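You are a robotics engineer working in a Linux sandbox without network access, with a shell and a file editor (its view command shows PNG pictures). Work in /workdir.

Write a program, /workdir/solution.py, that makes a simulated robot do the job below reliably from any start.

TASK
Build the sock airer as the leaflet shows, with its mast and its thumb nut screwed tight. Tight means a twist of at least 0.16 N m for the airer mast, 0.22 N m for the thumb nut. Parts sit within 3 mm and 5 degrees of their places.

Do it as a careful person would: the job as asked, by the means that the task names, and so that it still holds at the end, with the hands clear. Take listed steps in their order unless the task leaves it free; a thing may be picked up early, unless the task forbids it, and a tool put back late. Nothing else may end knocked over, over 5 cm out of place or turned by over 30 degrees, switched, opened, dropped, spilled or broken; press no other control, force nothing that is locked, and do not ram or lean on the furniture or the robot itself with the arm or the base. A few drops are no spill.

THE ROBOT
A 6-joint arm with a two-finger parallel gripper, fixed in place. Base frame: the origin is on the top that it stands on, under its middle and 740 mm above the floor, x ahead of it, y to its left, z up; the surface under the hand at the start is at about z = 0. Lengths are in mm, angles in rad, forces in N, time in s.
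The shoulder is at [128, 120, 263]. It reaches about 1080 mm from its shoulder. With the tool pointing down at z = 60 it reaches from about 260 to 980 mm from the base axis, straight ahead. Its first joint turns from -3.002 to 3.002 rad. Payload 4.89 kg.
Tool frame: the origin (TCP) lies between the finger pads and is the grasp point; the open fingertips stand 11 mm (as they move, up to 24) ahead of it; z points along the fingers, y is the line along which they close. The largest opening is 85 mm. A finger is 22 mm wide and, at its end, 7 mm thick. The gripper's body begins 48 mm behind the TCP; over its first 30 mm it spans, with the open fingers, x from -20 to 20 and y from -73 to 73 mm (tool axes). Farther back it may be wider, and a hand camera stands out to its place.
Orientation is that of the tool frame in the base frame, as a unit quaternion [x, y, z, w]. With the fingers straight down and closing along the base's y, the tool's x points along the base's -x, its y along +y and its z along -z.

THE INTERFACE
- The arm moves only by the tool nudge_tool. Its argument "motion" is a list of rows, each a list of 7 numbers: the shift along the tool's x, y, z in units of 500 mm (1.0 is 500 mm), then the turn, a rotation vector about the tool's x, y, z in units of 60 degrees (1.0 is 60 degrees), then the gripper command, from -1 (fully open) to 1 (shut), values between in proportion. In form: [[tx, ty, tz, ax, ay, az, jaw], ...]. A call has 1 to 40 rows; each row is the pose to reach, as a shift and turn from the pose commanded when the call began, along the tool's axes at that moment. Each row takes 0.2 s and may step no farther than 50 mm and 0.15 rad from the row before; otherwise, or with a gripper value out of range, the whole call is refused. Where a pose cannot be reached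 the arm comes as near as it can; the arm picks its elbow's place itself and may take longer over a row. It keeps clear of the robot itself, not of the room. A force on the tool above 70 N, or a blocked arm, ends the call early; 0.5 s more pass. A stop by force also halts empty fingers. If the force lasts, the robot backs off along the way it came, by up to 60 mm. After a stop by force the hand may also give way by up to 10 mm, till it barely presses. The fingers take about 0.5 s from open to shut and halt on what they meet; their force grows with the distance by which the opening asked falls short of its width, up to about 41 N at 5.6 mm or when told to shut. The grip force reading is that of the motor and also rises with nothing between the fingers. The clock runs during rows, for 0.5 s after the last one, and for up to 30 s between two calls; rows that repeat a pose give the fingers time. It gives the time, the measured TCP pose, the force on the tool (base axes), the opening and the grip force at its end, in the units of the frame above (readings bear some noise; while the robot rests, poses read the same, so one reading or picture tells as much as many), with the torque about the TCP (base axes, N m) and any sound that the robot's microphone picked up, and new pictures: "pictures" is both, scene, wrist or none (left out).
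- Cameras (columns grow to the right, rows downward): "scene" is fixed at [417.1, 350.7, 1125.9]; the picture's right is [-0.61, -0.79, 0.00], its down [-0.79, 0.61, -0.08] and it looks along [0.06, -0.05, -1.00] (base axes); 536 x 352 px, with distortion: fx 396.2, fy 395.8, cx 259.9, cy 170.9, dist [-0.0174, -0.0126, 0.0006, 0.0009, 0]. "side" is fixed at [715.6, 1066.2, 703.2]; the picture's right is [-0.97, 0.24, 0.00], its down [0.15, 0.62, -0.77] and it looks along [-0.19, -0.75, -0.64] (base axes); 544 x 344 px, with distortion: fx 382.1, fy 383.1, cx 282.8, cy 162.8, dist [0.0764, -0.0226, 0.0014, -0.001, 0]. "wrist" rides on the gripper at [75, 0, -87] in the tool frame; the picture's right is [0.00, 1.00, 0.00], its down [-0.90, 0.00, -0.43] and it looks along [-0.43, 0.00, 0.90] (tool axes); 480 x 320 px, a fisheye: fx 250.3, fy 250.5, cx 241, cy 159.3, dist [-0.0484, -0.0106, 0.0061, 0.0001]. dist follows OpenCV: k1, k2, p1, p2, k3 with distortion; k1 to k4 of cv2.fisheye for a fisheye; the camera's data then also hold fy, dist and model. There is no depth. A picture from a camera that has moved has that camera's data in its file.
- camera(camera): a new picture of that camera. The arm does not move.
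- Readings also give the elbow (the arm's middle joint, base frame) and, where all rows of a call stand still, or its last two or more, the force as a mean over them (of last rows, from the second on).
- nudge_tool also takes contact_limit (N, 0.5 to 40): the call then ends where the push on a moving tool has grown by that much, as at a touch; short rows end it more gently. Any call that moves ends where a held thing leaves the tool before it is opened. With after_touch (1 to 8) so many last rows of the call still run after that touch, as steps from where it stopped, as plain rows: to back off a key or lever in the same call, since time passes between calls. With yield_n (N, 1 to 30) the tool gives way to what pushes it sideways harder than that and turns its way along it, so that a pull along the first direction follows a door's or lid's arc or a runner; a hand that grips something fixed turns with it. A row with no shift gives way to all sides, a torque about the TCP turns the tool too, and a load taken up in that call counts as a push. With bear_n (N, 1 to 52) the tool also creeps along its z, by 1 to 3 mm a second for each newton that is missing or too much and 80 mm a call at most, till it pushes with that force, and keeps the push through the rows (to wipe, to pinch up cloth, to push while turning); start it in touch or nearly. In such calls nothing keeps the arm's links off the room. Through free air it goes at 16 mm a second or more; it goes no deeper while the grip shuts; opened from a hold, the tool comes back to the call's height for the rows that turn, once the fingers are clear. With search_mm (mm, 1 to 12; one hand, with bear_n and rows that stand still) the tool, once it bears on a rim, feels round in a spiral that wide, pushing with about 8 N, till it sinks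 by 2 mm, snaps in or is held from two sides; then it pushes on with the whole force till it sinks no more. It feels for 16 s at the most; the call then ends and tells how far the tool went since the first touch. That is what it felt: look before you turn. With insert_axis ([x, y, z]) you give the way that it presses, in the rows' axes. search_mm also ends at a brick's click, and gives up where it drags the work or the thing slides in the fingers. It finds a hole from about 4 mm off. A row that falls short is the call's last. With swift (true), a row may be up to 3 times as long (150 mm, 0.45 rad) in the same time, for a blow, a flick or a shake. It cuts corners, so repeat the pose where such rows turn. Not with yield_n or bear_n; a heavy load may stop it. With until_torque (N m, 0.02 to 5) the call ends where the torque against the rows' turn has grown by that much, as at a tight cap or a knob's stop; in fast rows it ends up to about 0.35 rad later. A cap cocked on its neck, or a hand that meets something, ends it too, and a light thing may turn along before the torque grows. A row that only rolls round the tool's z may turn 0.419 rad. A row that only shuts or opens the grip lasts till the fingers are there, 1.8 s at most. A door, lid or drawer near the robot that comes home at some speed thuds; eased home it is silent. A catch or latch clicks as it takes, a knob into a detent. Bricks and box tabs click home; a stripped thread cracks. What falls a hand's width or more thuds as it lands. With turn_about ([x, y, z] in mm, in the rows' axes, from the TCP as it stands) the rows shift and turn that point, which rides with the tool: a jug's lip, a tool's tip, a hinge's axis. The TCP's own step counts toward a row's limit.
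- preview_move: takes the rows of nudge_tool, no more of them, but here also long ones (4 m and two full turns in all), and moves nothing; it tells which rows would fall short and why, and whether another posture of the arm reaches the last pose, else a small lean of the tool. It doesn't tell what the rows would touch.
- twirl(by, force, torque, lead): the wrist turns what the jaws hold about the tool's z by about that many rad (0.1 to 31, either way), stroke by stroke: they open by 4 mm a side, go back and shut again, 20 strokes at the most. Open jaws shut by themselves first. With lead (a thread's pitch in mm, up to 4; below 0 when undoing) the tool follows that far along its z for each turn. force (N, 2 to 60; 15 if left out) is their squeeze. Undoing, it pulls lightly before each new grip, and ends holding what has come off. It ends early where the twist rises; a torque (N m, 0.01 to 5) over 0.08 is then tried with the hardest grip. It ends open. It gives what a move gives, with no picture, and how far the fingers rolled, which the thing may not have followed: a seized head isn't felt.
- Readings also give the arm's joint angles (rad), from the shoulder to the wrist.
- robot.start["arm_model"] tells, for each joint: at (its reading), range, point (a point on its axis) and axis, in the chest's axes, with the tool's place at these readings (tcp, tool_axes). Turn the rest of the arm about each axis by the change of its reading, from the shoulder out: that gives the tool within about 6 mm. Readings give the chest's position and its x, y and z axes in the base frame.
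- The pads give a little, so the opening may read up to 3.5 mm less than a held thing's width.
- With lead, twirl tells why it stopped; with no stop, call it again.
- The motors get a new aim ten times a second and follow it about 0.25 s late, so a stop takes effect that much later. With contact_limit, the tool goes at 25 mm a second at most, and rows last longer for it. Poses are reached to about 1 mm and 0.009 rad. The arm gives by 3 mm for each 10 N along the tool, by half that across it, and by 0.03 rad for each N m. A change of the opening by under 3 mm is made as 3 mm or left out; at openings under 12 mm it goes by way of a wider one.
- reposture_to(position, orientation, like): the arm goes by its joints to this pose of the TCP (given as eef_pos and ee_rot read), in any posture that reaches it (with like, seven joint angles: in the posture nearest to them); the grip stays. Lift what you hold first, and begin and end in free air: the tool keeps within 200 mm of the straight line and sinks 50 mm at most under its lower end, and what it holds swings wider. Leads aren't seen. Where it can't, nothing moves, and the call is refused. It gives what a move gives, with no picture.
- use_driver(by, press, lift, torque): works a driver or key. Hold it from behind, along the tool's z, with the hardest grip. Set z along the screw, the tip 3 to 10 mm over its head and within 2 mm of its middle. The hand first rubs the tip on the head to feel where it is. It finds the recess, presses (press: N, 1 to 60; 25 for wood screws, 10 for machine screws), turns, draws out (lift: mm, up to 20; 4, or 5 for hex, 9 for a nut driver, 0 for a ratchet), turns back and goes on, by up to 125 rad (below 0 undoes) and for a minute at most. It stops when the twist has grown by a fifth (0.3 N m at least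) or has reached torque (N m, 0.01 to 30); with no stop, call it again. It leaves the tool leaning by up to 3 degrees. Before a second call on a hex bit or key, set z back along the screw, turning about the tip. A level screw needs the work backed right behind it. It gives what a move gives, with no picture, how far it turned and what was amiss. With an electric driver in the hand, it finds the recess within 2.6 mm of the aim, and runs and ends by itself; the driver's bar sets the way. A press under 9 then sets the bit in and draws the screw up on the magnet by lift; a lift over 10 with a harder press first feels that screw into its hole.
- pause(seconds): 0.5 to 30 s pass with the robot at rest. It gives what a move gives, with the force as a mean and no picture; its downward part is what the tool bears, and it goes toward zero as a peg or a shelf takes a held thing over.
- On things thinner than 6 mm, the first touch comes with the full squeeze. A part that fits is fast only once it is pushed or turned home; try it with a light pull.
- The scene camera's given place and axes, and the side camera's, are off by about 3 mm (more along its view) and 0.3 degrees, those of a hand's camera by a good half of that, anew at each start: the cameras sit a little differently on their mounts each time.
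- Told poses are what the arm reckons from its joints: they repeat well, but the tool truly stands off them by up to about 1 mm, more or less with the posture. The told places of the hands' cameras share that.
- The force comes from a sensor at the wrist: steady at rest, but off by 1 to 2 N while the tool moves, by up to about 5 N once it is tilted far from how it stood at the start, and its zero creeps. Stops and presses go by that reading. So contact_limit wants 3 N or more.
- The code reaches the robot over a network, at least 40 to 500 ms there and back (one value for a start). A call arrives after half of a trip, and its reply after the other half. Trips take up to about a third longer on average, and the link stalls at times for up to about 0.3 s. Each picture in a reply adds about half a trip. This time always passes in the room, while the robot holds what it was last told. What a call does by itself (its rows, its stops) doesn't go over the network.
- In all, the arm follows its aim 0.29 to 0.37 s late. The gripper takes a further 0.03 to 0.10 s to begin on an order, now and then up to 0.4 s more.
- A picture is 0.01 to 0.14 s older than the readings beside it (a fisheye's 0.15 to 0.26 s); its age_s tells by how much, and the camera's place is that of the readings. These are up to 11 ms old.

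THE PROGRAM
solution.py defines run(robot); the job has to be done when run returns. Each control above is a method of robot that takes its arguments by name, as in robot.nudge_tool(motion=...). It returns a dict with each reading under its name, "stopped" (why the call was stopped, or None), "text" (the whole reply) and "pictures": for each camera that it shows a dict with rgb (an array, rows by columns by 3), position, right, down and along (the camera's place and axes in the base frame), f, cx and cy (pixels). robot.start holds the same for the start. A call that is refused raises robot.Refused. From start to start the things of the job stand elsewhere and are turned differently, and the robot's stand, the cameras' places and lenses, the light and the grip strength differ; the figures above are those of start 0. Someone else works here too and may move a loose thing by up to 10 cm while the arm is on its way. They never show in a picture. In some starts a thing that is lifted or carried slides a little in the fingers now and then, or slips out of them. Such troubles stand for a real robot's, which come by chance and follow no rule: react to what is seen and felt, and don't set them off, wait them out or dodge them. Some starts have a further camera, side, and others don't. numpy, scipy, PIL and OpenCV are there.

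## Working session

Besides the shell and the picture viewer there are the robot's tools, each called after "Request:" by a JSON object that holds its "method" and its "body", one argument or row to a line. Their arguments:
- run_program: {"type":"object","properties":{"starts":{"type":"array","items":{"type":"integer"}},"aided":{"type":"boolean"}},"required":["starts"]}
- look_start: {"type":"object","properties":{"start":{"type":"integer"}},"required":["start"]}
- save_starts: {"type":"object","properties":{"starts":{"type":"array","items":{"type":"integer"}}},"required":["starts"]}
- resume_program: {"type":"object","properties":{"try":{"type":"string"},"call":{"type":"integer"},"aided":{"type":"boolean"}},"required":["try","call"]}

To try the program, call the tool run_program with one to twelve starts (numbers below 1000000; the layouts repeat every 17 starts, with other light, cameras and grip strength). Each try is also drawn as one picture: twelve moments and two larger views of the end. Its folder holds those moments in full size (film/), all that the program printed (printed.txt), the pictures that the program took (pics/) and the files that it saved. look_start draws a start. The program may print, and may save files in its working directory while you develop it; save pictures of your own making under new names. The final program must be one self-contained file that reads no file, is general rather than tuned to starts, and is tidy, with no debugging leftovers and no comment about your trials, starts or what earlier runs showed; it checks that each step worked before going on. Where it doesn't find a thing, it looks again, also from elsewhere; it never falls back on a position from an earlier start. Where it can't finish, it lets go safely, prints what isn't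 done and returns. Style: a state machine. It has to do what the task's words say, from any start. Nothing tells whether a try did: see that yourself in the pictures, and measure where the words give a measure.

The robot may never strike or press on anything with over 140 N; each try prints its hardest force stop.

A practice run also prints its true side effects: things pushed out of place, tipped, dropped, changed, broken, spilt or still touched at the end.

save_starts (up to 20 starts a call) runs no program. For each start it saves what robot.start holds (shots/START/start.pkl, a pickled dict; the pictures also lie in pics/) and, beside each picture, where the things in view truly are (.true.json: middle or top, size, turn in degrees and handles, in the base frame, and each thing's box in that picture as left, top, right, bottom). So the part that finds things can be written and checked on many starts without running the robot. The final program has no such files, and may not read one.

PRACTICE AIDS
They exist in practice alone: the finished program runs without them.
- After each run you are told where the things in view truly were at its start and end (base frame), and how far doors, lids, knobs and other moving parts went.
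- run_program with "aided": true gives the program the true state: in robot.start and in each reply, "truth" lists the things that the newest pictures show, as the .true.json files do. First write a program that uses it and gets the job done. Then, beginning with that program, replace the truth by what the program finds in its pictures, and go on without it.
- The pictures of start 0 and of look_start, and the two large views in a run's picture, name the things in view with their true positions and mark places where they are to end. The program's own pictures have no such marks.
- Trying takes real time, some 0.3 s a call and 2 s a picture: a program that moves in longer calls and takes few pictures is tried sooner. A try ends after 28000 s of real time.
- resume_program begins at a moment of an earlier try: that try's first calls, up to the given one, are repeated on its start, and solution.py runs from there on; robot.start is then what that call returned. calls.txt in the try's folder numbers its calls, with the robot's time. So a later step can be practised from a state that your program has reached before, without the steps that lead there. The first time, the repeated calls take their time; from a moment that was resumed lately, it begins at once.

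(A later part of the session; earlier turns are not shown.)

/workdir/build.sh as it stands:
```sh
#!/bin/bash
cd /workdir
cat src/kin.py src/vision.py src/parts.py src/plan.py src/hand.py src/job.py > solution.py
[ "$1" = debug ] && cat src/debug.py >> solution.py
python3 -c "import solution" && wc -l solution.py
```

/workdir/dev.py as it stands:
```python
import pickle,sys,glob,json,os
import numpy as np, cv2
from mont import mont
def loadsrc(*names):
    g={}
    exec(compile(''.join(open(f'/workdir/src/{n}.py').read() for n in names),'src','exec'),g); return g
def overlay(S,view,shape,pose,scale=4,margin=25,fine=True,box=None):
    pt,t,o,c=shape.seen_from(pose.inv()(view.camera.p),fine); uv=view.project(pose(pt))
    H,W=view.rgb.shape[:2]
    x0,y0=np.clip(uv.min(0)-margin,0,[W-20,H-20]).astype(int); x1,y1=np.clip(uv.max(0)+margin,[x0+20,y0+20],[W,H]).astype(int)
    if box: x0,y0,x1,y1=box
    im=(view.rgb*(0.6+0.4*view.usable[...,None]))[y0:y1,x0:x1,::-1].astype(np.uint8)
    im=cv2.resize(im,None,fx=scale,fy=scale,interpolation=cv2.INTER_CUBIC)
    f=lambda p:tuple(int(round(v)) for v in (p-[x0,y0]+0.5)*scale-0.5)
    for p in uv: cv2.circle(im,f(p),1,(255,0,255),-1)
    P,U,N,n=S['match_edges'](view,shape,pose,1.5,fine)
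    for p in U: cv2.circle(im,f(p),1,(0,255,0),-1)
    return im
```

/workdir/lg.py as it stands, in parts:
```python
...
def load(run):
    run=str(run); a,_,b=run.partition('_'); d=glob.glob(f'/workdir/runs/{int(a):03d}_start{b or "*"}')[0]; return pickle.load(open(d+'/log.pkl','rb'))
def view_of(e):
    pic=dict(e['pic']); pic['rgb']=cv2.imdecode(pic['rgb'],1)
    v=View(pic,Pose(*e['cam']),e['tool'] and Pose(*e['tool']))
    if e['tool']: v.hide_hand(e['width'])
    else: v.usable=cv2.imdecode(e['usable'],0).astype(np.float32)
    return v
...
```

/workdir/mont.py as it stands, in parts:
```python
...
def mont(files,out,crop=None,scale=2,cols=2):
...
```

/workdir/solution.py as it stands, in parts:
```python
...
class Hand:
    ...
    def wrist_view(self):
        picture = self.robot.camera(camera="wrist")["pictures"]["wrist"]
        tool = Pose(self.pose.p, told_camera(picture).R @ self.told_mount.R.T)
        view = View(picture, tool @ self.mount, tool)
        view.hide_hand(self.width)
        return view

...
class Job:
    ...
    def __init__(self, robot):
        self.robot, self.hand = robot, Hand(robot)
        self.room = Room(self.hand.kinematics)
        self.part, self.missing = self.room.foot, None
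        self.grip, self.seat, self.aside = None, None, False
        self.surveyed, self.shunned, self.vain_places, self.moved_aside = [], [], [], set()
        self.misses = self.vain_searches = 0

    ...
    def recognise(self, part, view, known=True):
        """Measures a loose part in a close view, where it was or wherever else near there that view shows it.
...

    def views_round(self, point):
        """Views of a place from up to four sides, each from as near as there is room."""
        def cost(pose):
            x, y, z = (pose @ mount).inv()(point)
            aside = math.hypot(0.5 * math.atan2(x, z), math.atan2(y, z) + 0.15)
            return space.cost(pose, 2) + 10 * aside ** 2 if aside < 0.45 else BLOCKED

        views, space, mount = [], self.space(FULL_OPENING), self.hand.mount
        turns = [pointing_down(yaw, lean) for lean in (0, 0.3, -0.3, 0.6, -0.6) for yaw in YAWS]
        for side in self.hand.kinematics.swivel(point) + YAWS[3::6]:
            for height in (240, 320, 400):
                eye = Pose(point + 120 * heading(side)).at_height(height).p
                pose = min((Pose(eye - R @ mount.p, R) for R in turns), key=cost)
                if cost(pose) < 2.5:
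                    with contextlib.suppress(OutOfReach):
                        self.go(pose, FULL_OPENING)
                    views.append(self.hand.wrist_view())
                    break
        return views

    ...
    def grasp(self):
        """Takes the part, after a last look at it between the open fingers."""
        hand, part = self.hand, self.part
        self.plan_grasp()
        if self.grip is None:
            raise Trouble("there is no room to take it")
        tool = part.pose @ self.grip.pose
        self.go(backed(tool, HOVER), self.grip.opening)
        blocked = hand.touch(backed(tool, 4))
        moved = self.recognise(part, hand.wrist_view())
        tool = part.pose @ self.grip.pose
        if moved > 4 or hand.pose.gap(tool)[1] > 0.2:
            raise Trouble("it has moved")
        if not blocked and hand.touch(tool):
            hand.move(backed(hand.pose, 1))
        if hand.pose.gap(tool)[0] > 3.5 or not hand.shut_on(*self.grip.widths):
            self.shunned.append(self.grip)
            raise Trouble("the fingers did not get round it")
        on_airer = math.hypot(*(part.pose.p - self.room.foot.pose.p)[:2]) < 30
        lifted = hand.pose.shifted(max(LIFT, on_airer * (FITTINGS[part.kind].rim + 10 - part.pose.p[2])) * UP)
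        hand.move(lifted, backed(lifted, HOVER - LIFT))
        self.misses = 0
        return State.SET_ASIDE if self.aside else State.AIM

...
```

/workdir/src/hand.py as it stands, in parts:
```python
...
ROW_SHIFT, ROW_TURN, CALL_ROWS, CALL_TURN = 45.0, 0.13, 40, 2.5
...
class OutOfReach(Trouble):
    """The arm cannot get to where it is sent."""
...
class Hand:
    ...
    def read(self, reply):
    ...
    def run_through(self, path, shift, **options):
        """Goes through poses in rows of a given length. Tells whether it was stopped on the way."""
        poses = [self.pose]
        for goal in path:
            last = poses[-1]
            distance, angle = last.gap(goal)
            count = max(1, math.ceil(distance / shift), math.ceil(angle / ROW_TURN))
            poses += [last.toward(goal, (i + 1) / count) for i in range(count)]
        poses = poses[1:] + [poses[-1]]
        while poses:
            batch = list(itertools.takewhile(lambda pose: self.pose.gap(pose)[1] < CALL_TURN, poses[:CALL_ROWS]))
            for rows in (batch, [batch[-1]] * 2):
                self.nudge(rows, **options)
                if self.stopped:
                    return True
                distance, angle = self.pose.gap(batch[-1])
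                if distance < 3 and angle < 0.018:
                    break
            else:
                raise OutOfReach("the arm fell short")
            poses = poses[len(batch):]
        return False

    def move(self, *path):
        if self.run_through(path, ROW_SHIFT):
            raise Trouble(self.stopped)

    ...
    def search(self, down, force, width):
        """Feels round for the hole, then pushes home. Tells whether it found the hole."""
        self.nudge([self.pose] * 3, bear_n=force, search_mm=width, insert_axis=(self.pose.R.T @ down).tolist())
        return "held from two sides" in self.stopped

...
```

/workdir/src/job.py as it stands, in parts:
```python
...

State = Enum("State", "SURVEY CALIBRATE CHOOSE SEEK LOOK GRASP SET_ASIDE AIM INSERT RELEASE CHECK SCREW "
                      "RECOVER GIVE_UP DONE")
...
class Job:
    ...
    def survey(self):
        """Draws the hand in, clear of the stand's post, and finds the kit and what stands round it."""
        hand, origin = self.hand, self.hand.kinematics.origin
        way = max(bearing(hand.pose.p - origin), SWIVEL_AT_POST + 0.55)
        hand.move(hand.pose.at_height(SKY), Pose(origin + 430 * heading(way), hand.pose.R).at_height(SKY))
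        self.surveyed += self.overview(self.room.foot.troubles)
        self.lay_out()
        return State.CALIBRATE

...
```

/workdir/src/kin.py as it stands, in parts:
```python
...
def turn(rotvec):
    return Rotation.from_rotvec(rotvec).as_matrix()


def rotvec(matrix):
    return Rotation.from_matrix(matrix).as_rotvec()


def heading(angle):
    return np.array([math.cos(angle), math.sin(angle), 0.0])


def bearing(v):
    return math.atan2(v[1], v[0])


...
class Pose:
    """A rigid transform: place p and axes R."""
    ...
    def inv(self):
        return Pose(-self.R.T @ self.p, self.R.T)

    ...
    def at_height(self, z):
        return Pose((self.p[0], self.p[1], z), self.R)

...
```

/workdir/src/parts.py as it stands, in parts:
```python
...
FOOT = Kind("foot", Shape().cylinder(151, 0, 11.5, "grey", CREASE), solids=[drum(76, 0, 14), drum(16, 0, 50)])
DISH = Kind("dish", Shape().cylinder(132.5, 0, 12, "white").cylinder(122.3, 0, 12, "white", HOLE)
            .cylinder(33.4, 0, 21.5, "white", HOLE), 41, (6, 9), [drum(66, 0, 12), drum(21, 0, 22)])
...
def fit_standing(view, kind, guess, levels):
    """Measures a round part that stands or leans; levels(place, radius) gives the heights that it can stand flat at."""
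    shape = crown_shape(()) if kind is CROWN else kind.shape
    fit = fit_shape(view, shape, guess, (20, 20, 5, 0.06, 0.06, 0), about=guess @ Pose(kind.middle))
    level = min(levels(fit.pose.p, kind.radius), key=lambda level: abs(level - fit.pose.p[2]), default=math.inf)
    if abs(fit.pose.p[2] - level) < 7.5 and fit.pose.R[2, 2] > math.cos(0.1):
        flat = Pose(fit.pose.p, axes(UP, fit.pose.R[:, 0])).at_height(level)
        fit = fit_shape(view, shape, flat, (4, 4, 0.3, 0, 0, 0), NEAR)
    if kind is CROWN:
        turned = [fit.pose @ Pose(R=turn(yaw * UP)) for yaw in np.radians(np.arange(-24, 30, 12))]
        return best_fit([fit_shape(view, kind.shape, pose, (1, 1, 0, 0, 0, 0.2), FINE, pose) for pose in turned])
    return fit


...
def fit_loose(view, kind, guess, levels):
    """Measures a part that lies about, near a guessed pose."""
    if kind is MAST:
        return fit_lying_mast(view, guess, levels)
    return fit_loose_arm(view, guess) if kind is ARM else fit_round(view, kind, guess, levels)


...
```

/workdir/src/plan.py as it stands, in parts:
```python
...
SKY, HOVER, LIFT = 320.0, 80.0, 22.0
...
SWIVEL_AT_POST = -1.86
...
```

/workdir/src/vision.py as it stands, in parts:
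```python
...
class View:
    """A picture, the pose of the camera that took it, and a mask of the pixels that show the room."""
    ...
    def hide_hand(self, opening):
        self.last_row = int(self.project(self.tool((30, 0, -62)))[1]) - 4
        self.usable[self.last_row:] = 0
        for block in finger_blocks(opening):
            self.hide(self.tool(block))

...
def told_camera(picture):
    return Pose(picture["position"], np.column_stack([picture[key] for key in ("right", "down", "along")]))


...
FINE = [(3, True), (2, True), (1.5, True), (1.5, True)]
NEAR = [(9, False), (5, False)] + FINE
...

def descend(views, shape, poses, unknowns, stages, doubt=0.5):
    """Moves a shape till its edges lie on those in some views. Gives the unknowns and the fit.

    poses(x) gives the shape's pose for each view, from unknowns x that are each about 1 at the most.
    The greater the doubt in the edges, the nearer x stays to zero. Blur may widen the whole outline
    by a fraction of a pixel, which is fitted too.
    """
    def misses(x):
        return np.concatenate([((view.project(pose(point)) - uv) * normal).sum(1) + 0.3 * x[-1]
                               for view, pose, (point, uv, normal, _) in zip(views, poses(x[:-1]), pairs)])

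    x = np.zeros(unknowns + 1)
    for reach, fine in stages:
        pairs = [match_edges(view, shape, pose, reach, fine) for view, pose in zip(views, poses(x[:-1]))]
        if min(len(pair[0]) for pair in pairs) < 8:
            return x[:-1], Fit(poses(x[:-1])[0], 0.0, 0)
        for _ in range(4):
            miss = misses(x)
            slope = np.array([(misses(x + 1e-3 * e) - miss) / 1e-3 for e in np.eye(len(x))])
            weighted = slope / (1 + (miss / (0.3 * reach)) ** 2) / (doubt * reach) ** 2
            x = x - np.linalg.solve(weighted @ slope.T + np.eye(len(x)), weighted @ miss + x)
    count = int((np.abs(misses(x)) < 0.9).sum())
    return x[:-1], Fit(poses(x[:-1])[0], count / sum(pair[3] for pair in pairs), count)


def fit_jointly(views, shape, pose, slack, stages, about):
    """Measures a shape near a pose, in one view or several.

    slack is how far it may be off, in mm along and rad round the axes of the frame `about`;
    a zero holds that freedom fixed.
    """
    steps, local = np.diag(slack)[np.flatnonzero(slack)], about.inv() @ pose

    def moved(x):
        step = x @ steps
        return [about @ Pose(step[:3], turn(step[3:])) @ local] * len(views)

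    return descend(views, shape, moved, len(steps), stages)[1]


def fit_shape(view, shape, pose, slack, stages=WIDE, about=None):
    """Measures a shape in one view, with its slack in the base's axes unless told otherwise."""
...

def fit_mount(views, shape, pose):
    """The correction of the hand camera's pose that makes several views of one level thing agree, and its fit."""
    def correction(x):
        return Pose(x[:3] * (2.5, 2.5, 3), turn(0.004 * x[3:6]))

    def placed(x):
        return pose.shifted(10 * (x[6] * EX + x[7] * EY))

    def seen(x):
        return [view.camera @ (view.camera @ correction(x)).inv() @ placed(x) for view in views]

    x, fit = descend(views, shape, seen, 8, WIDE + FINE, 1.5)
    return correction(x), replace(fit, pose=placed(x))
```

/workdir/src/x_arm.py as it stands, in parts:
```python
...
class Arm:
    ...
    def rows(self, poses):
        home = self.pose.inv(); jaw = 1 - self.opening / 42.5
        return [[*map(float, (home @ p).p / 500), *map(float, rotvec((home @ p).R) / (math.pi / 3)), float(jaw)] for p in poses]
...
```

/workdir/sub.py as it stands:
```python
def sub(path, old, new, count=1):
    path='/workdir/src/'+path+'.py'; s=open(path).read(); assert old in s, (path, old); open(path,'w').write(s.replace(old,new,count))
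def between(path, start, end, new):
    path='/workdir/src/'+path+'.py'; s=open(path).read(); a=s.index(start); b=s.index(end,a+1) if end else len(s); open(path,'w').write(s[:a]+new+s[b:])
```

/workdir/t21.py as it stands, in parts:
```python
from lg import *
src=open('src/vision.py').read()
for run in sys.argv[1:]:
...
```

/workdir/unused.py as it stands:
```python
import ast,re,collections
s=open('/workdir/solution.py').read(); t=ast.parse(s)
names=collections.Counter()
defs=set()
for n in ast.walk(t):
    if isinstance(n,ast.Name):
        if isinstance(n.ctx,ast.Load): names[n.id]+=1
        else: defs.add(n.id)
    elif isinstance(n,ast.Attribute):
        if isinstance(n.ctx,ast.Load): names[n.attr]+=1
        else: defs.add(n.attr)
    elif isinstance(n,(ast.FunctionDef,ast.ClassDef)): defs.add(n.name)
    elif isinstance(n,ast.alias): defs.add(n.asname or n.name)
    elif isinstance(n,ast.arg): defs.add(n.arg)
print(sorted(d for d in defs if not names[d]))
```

```bash
cd /workdir && cat > p30.py <<'EOF'
from sub import *
sub('job','''        """Draws the hand in, clear of the stand's post, and finds the kit and what stands round it."""
        hand, origin = self.hand, self.hand.kinematics.origin
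        way = max(bearing(hand.pose.p - origin), SWIVEL_AT_POST + 0.55)
        hand.move(hand.pose.at_height(SKY), Pose(origin + 430 * heading(way), hand.pose.R).at_height(SKY))
''','''        """Swings clear of the stand's post, draws the hand in, and finds the kit and what stands round it."""
        hand, origin = self.hand, self.hand.kinematics.origin
        out = (hand.pose.p - origin) * (1, 1, 0)
        way = heading(max(bearing(out), SWIVEL_AT_POST + 0.55))
        hand.move(*[Pose(origin + reach * way, hand.pose.R).at_height(SKY) for reach in (np.linalg.norm(out), 430)])
''')
sub('hand','''                    break
            else:
                raise OutOfReach("the arm fell short")
''','''                    break
                if rows is not batch or distance > ROW_SHIFT or angle > ROW_TURN:
                    raise OutOfReach("the arm fell short")
''')
EOF
python3 p30.py && ./build.sh; python3 -c "
from PIL import Image
a=[Image.open('runs/054_start127/pics/%03d_wrist.png'%i) for i in (55,57,60,63)]
m=Image.new('RGB',(960,640))
for i,x in enumerate(a): m.paste(x.convert('RGB'),(480*(i%2),320*(i//2)))
m.save('v/b.png')"; ls runs/054_start127/pics | grep png | sed -n 28,50p | tr '\n' ' '; python3 -c "
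import json,glob
for f in sorted(glob.glob('/workdir/runs/054_start127/pics/*wrist.json'))[9:26]: print(f[-14:-5],[round(x) for x in json.load(open(f))['position']],end='; ')"
```

```text
1948 solution.py
061_scene.png 063_wrist.png 066_wrist.png 069_wrist.png 071_wrist.png 075_wrist.png 078_scene.png 081_wrist.png 082_scene.png 084_wrist.png 086_wrist.png 089_wrist.png 091_wrist.png 092_scene.png 094_wrist.png 096_wrist.png 099_wrist.png 101_wrist.png 105_wrist.png 108_scene.png 110_wrist.png 111_scene.png 113_wrist.png 027_wrist [506, 75, 305]; 030_wrist [356, 110, 176]; 032_wrist [476, 59, 199]; 035_wrist [534, 23, 266]; 038_wrist [500, 499, 195]; 042_wrist [499, 494, 121]; 049_wrist [565, 12, 406]; 052_wrist [541, 161, 407]; 055_wrist [470, 295, 406]; 057_wrist [364, 402, 405]; 060_wrist [233, 477, 407]; 063_wrist [601, 480, 406]; 066_wrist [718, 300, 406]; 069_wrist [444, 636, 231]; 071_wrist [442, 635, 196]; 075_wrist [440, 634, 122]; 081_wrist [565, 12, 406]; 
```

View /workdir/v/b.png

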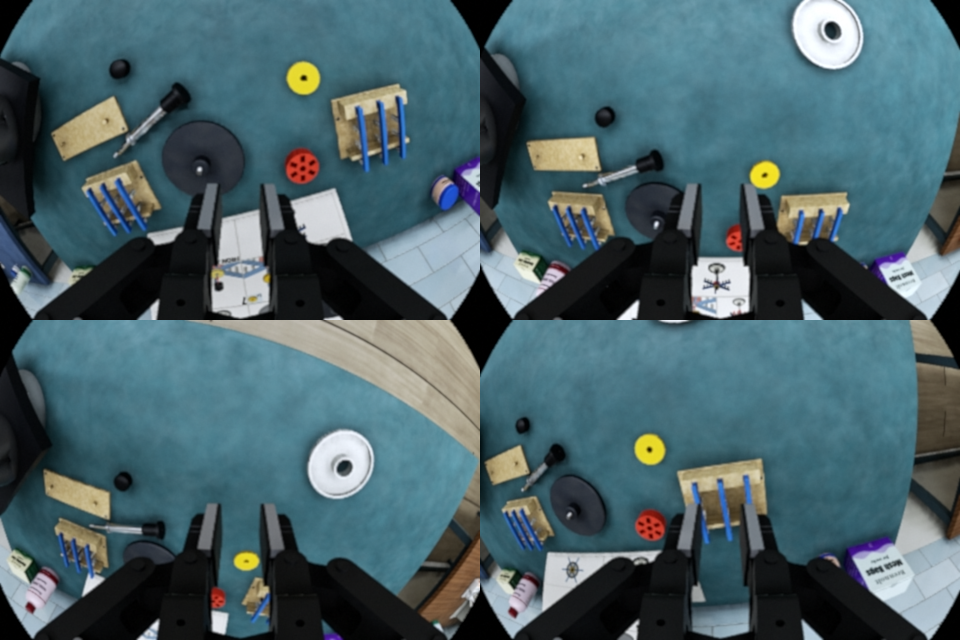

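```bash
cd /workdir && cat > t77.py <<'EOF'
from lg import *
import json
from PIL import Image
def view(run,i,width):
    d='runs/%s/pics/%03d_wrist'%(run,i); pic=json.load(open(d+'.json')); pic['rgb']=np.array(Image.open(d+'.png').convert('RGB'))
    cam=told_camera(pic); mount=Pose((75,0,-87),np.column_stack([(0,1,0),(-.9,0,-.43),(-.43,0,.9)])); mount.R=turn(rotvec(mount.R))
    v=View(pic,cam,cam@mount.inv()); v.hide_hand(width); return v
if __name__=='__main__':
    ims=[]
    for i in (38,42,71,75):
        v=view('054_start127',i,61); f=fit_loose(v,DISH,Pose((462,559,0)),lambda p,r:[0.]); print(i,f.share,f.count,f.pose.p,f.pose.R[:,2])
        ims.append(overlay(S,v,DISH.shape,f.pose,scale=1,margin=400))
    mont(ims,'v/a.png',scale=1,cols=2)
EOF
python3 t77.py
```

```text
38 0.9962546816479401 266 [461.84 559.87   1.93] [0. 0. 1.]
42 0.8597285067873304 190 [462.03 559.93   2.57] [0. 0. 1.]
71 1.0 265 [460.24 561.01   1.89] [0. 0. 1.]
75 0.8371040723981901 185 [460.06 560.98   2.32] [0. 0. 1.]
```

View /workdir/v/a.png

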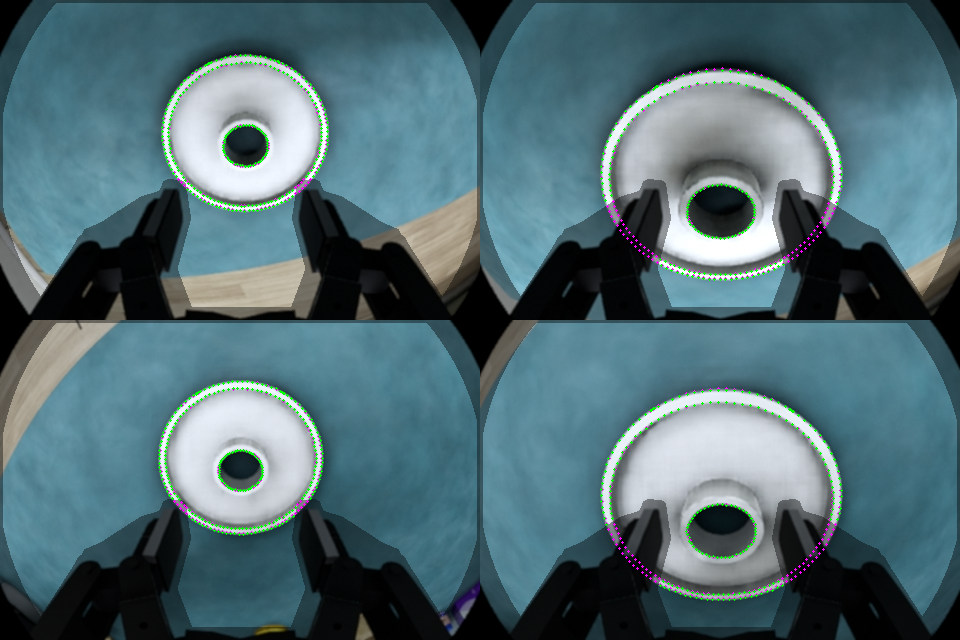

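Request:
{"method": "save_starts", "body": {
  "starts": [127]
}}

```text
shots/127: start.pkl, pics/000_scene.true.json, pics/000_wrist.true.json, pics/000_side.true.json
```

```bash
cd /workdir && cat > t78.py <<'EOF'
from lg import *
import json
from PIL import Image
st=pickle.load(open('shots/127/start.pkl','rb')); told=Pose(st['eef_pos'],Rotation.from_quat(st['ee_rot']).as_matrix()).inv()@told_camera(st['pictures']['wrist'])
def view(i,width,mount=told):
    d='runs/054_start127/pics/%03d_wrist'%i; pic=json.load(open(d+'.json')); pic['rgb']=np.array(Image.open(d+'.png').convert('RGB'))
    tool=told_camera(pic)@told.inv(); v=View(pic,tool@mount,tool); v.hide_hand(width); return v
if __name__=='__main__':
    views=[view(i,85) for i in (25,27,30,32,35)]; foot=Pose((497,90,0))
    fits=[fit_shape(v,FOOT.shape,foot,(15,15,0,0,0,0)) for v in views]; print([(round(f.share,2),f.count,f.pose.p.round(1)) for f in fits])
    c,fit=fit_mount(views,FOOT.shape,Pose(np.median([f.pose.p for f in fits],0))); print('corr',c.p,rotvec(c.R)*1000,fit.share,fit.pose.p)
    m=told@c; print('mount',(told.R@c.p))
    for i in (38,42,71,75):
        v=view(i,61,m); f=fit_loose(v,DISH,Pose((462,559,0)),lambda p,r:[0.]); g=fit_shape(v,DISH.shape,Pose((462,559,0)),(20,20,5,.06,.06,0)); print(i,'%.2f'%f.share,f.count,f.pose.p,'free %.2f'%g.share,g.pose.p)
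    mont([overlay(S,view(i,85,m),FOOT.shape,fit.pose,scale=1,margin=25) for i in (25,27,30,32,35)],'v/a.png',scale=1,cols=3)
EOF
python3 t78.py
```

```text
[(0.9, 218, array([494.9,  90.3,   0. ])), (0.86, 190, array([496.9,  92.1,   0. ])), (0.79, 238, array([496.2,  90.2,   0. ])), (0.86, 188, array([497.5,  91.3,   0. ])), (0.83, 206, array([496.1,  91.2,   0. ]))]
corr [-0.22 -0.57 -1.48] [1.27 3.36 1.38] 0.7356042173560422 [496.11  90.72   0.  ]
mount [ 1.15 -0.22 -1.09]
38 0.94 256 [462.12 558.58   2.38] free 1.00 [462.13 558.3    3.52]
42 0.40 89 [462.68 558.84  -0.03] free 0.94 [462.48 558.61   3.92]
71 0.96 259 [460.32 562.37   2.36] free 1.00 [460.36 562.62   3.47]
75 0.50 111 [459.86 562.15   2.19] free 0.97 [459.96 562.28   3.69]
```

View /workdir/v/a.png

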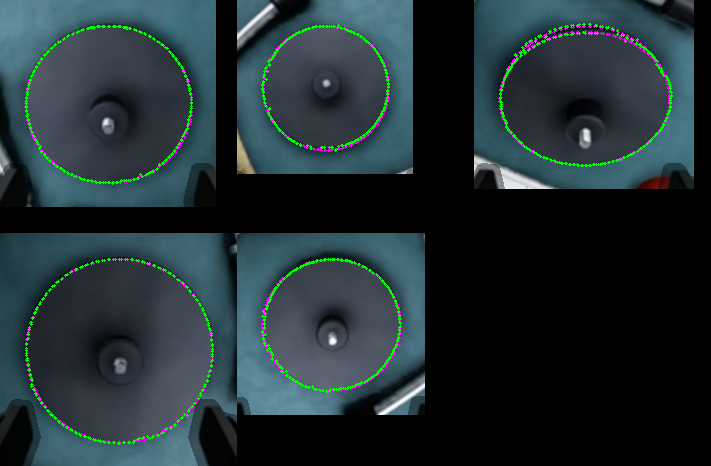

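```bash
cd /workdir && cat > t79.py <<'EOF'
from lg import *
import re
out=[]
for d in sorted(glob.glob('runs/04[689]_start*')):
    key='%d_%s'%(int(d[5:8]),d.split('start')[1]); L,T=load(key)
    e=[e for e in L if e['state']=='GRASP' and e['part']=='dish' and e['fits']]
    if not e: continue
    e=e[0]; v=view_of(e); f=e['fits'][-1]
    g=fit_shape(v,DISH.shape,Pose(f[3]),(20,20,5,.06,.06,0)); m=re.search(r'mount \[(.*?)\]',open(d+'/log.txt').read()).group(1).split()
    out.append('%s z%.1f %.2f/%.2f m%s'%(key[3:],g.pose.p[2],f[5],g.share,m[2]))
print(' | '.join(out))
EOF
python3 t79.py
```

```text
73 z0.5 0.95/0.95 m1.09 | 74 z2.9 0.91/0.93 m-1.72 | 75 z1.3 0.08/0.10 m-1.34 | 76 z1.2 0.95/0.95 m-0.78 | 77 z0.6 0.83/0.82 m0.77 | 78 z0.7 0.89/0.96 m-1.31 | 79 z1.3 0.94/0.93 m1.62 | 80 z2.2 0.91/0.91 m-4.32 | 81 z0.3 0.98/0.99 m-0.32 | 82 z0.6 0.95/0.95 m-1.46 | 86 z0.8 0.99/0.99 m-0.54 | 88 z1.7 0.94/0.94 m-4.4 | 100 z3.6 0.73/0.91 m-3.98 | 89 z0.8 0.94/0.94 m-2.5 | 90 z0.3 0.94/0.95 m-4.92 | 91 z0.8 0.94/0.94 m-1.02 | 92 z0.6 0.93/0.93 m-0.18 | 93 z2.0 0.95/0.94 m-1.09 | 94 z1.1 0.97/0.97 m0.2 | 95 z0.4 0.96/0.95 m-1.97 | 96 z1.7 0.93/0.93 m-0.99 | 97 z0.6 0.94/0.93 m-1.59 | 98 z0.3 0.98/0.99 m-3.39 | 99 z1.8 0.93/0.94 m-3.73 | 101 z0.5 0.90/0.90 m-0.29 | 102 z2.9 0.92/0.95 m0.03 | 103 z1.8 0.97/0.98 m0.24 | 104 z0.3 0.95/0.93 m-3.3 | 105 z1.0 0.96/0.95 m1.37 | 106 z0.9 0.91/0.95 m0. | 107 z0.6 0.95/0.95 m-1.62 | 108 z0.4 0.95/0.95 m-2.94 | 109 z0.5 0.94/0.94 m-1.7 | 110 z2.4 0.91/0.93 m-7.97 | 111 z0.5 0.95/0.95 m0. | 112 z1.9 0.95/0.94 m-2.15
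```

```bash
cd /workdir; cat > t80.py <<'EOF'
from lg import *
import t78, re, inspect
from multiprocessing import Pool
src=open('src/vision.py').read()
def cases():
    for d in sorted(glob.glob('runs/04[0689]_start*')):
        key='%d_%s'%(int(d[5:8]),d.split('start')[1]); L,T=load(key)
        cal=[e for e in L if e['state']=='CALIBRATE'][:5]; dish=[e for e in L if e['state'] in('GRASP','LOOK') and e['part']=='dish' and e['fits'] and e['fits'][-1][5]>.7][:2]
        if len(dish)==2 and min(e['fits'][0][5] for e in cal)>.3: yield key,[view_of(e) for e in cal],Pose(cal[0]['fits'][0][3]),[view_of(e) for e in dish],Pose(dish[-1]['fits'][-1][3])
    yield '127',[t78.view(i,85) for i in (25,27,30,32,35)],Pose((497,90,0)),[t78.view(i,61) for i in (38,42)],Pose((462,559,0))
def variant(blur,bias):
    code=src[src.index('def descend'):src.index('def fit_jointly')].replace('0.3 * x[-1]','%g * x[-1] + %g'%(blur,bias))+src[src.index('def fit_mount'):]
    g=dict(S); exec(code,g); return g['fit_mount']
def work(v):
    fm=variant(*v); rows=[]
    for key,views,foot,dv,dish in cases():
        told=views[0].tool.inv()@views[0].camera
        c,fit=fm(views,FOOT.shape,foot); ps=[]
        for w in dv:
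            w=copy.copy(w); w.camera=w.tool@told@c; ps.append(fit_shape(w,DISH.shape,dish,(20,20,5,.06,.06,0)).pose.p)
        rows.append((ps[1][2],np.hypot(*(ps[0]-ps[1])[:2]),fit.share,(told.R@c.p)[2]))
    r=np.array(rows); return v,'n %d z mean %.2f sd %.2f min %.1f max %.1f last %.1f | xy gap %.2f max %.2f | share %.2f | m %.2f sd %.2f'%(len(r),r[:,0].mean(),r[:,0].std(),r[:,0].min(),r[:,0].max(),r[-1,0],r[:,1].mean(),r[:,1].max(),r[:,2].mean(),r[:,3].mean(),r[:,3].std())
if __name__=='__main__':
    for o in Pool(2).imap(work,eval(sys.argv[1])): print(*o,flush=True)
EOF
time python3 t80.py "[(.3,0),(1,0),(3,0),(.3,-.4),(1,-.4),(.3,.4)]"
```

```text
multiprocessing.pool.RemoteTraceback: 
"""
Traceback (most recent call last):
  File "/workdir/t80.py", line 16, in work
    for key,views,foot,dv,dish in cases():
                                  ~~~~~^^
  File "/workdir/t80.py", line 9, in cases
    if len(dish)==2 and min(e['fits'][0][5] for e in cal)>.3: yield key,[view_of(e) for e in cal],Pose(cal[0]['fits'][0][3]),[view_of(e) for e in dish],Pose(dish[-1]['fits'][-1][3])
                        ~~~^^^^^^^^^^^^^^^^^^^^^^^^^^^^^^
  File "/workdir/t80.py", line 9, in <genexpr>
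    if len(dish)==2 and min(e['fits'][0][5] for e in cal)>.3: yield key,[view_of(e) for e in cal],Pose(cal[0]['fits'][0][3]),[view_of(e) for e in dish],Pose(dish[-1]['fits'][-1][3])
                            ~~~~~~~~~^^^
IndexError: list index out of range
"""

The above exception was the direct cause of the following exception:

Traceback (most recent call last):
  File "/workdir/t80.py", line 24, in <module>
    for o in Pool(2).imap(work,eval(sys.argv[1])): print(*o,flush=True)
             ~~~~~~~~~~~~^^^^^^^^^^^^^^^^^^^^^^^^
IndexError: list index out of range

real	0m0.690s
user	0m0.789s
sys	0m0.090s
```

```bash
cd /workdir && sed -i "s/min(e\['fits'\]\[0\]\[5\] for e in cal)>.3/min(f[5] for f in cal[-1]['fits'][:5])>.3/; s/Pose(cal\[0\]\['fits'\]\[0\]\[3\])/Pose(cal[-1]['fits'][0][3])/" t80.py && time OMP_NUM_THREADS=1 python3 t80.py "[(.3,0),(1,0),(3,0),(.3,-.4),(1,-.4),(.3,.4)]"
```

```text
(0.3, 0) n 46 z mean 1.16 sd 0.97 min 0.0 max 4.0 last 4.0 | xy gap 0.40 max 2.75 | share 0.85 | m -1.71 sd 1.82
(1, 0) n 46 z mean 0.67 sd 0.60 min -0.6 max 2.7 last 1.7 | xy gap 0.38 max 2.38 | share 0.86 | m -1.20 sd 1.72
(3, 0) n 46 z mean 0.55 sd 0.50 min -0.7 max 1.5 last 0.3 | xy gap 0.37 max 2.59 | share 0.86 | m -1.06 sd 1.75
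(0.3, -0.4) n 46 z mean 0.21 sd 0.65 min -0.6 max 2.6 last 2.6 | xy gap 0.56 max 11.00 | share 0.87 | m -0.75 sd 1.88
(1, -0.4) n 46 z mean 0.44 sd 0.57 min -1.6 max 1.5 last 1.2 | xy gap 0.38 max 2.34 | share 0.86 | m -0.97 sd 1.67
(0.3, 0.4) n 46 z mean 2.35 sd 1.30 min 0.8 max 5.2 last 5.1 | xy gap 0.45 max 2.72 | share 0.82 | m -2.95 sd 1.88
real	0m46.142s
user	1m28.483s
sys	0m1.581s
```

```bash
cd /workdir && cat > p31.py <<'EOF'
from sub import *
sub('vision','def descend(views, shape, poses, unknowns, stages, doubt=0.5):','def descend(views, shape, poses, unknowns, stages, doubt=0.5, blur=0.3):')
sub('vision','''    by a fraction of a pixel, which is fitted too.''','''    by about so many pixels, which is fitted too.''')
sub('vision','+ 0.3 * x[-1]','+ blur * x[-1]')
sub('vision','WIDE + FINE, 1.5)','WIDE + FINE, doubt=1.5, blur=3.0)')
sub('parts','''        fit = fit_shape(view, shape, flat, (4, 4, 0.3, 0, 0, 0), NEAR)
''','''        level_fit = fit_shape(view, shape, flat, (4, 4, 0.3, 0, 0, 0), NEAR)
        fit = level_fit if level_fit.count > 0.8 * fit.count else replace(fit, pose=flat)
''')
EOF
python3 p31.py && ./build.sh debug && awk 'length>120' src/{kin,vision,parts,plan,hand,job}.py; python3 t78.py | tail -6
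```

```text
2046 solution.py
corr [ 1.42 -0.43  2.61] [ 1.77  0.89 -0.04] 0.7940199335548173 [495.94  91.1    0.  ]
mount [-0.73  1.41  2.54]
38 1.00 269 [460.28 559.29  -0.06] free 1.00 [460.27 559.32  -0.15]
42 0.93 207 [460.44 559.52   0.3 ] free 0.93 [460.43 559.54   0.25]
71 1.00 272 [461.87 561.19  -0.07] free 1.00 [461.88 561.16  -0.17]
75 0.97 216 [461.67 560.95   0.13] free 0.97 [461.71 560.88   0.03]
```

```bash
cd /workdir && cat > p32.py <<'EOF'
from sub import *
sub('job','''    def views_round(self, point):
''','''    def last_look(self, part):
        """Measures a part between the open fingers, and gives how far it was off.

        One that does not show there, yet is found again in the same place, is taken as measured from above.
        """
        try:
            return self.recognise(part, self.hand.wrist_view())
        except Missing:
            if any(math.dist(part.middle, place) < 8 for place in self.dim_places):
                return 0.0
            self.dim_places.append(part.middle)
            raise

    def views_round(self, point):
''')
sub('job','moved = self.recognise(part, hand.wrist_view())','moved = self.last_look(part)')
sub('job','''self.surveyed, self.shunned, self.vain_places, self.moved_aside = [], [], [], set()''','''self.surveyed, self.shunned, self.vain_places, self.dim_places, self.moved_aside = [], [], [], [], set()''')
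EOF
python3 p32.py && ./build.sh && awk 'length>120' solution.py; python3 unused.py; cp -r src src_bak_056; cp solution.py final_056.py
```

```text
1962 solution.py
['_', '__call__', '__matmul__', 'aim', 'calibrate', 'check', 'choose', 'give_up', 'insert', 'look', 'recover', 'release', 'screw', 'seek', 'survey']
```

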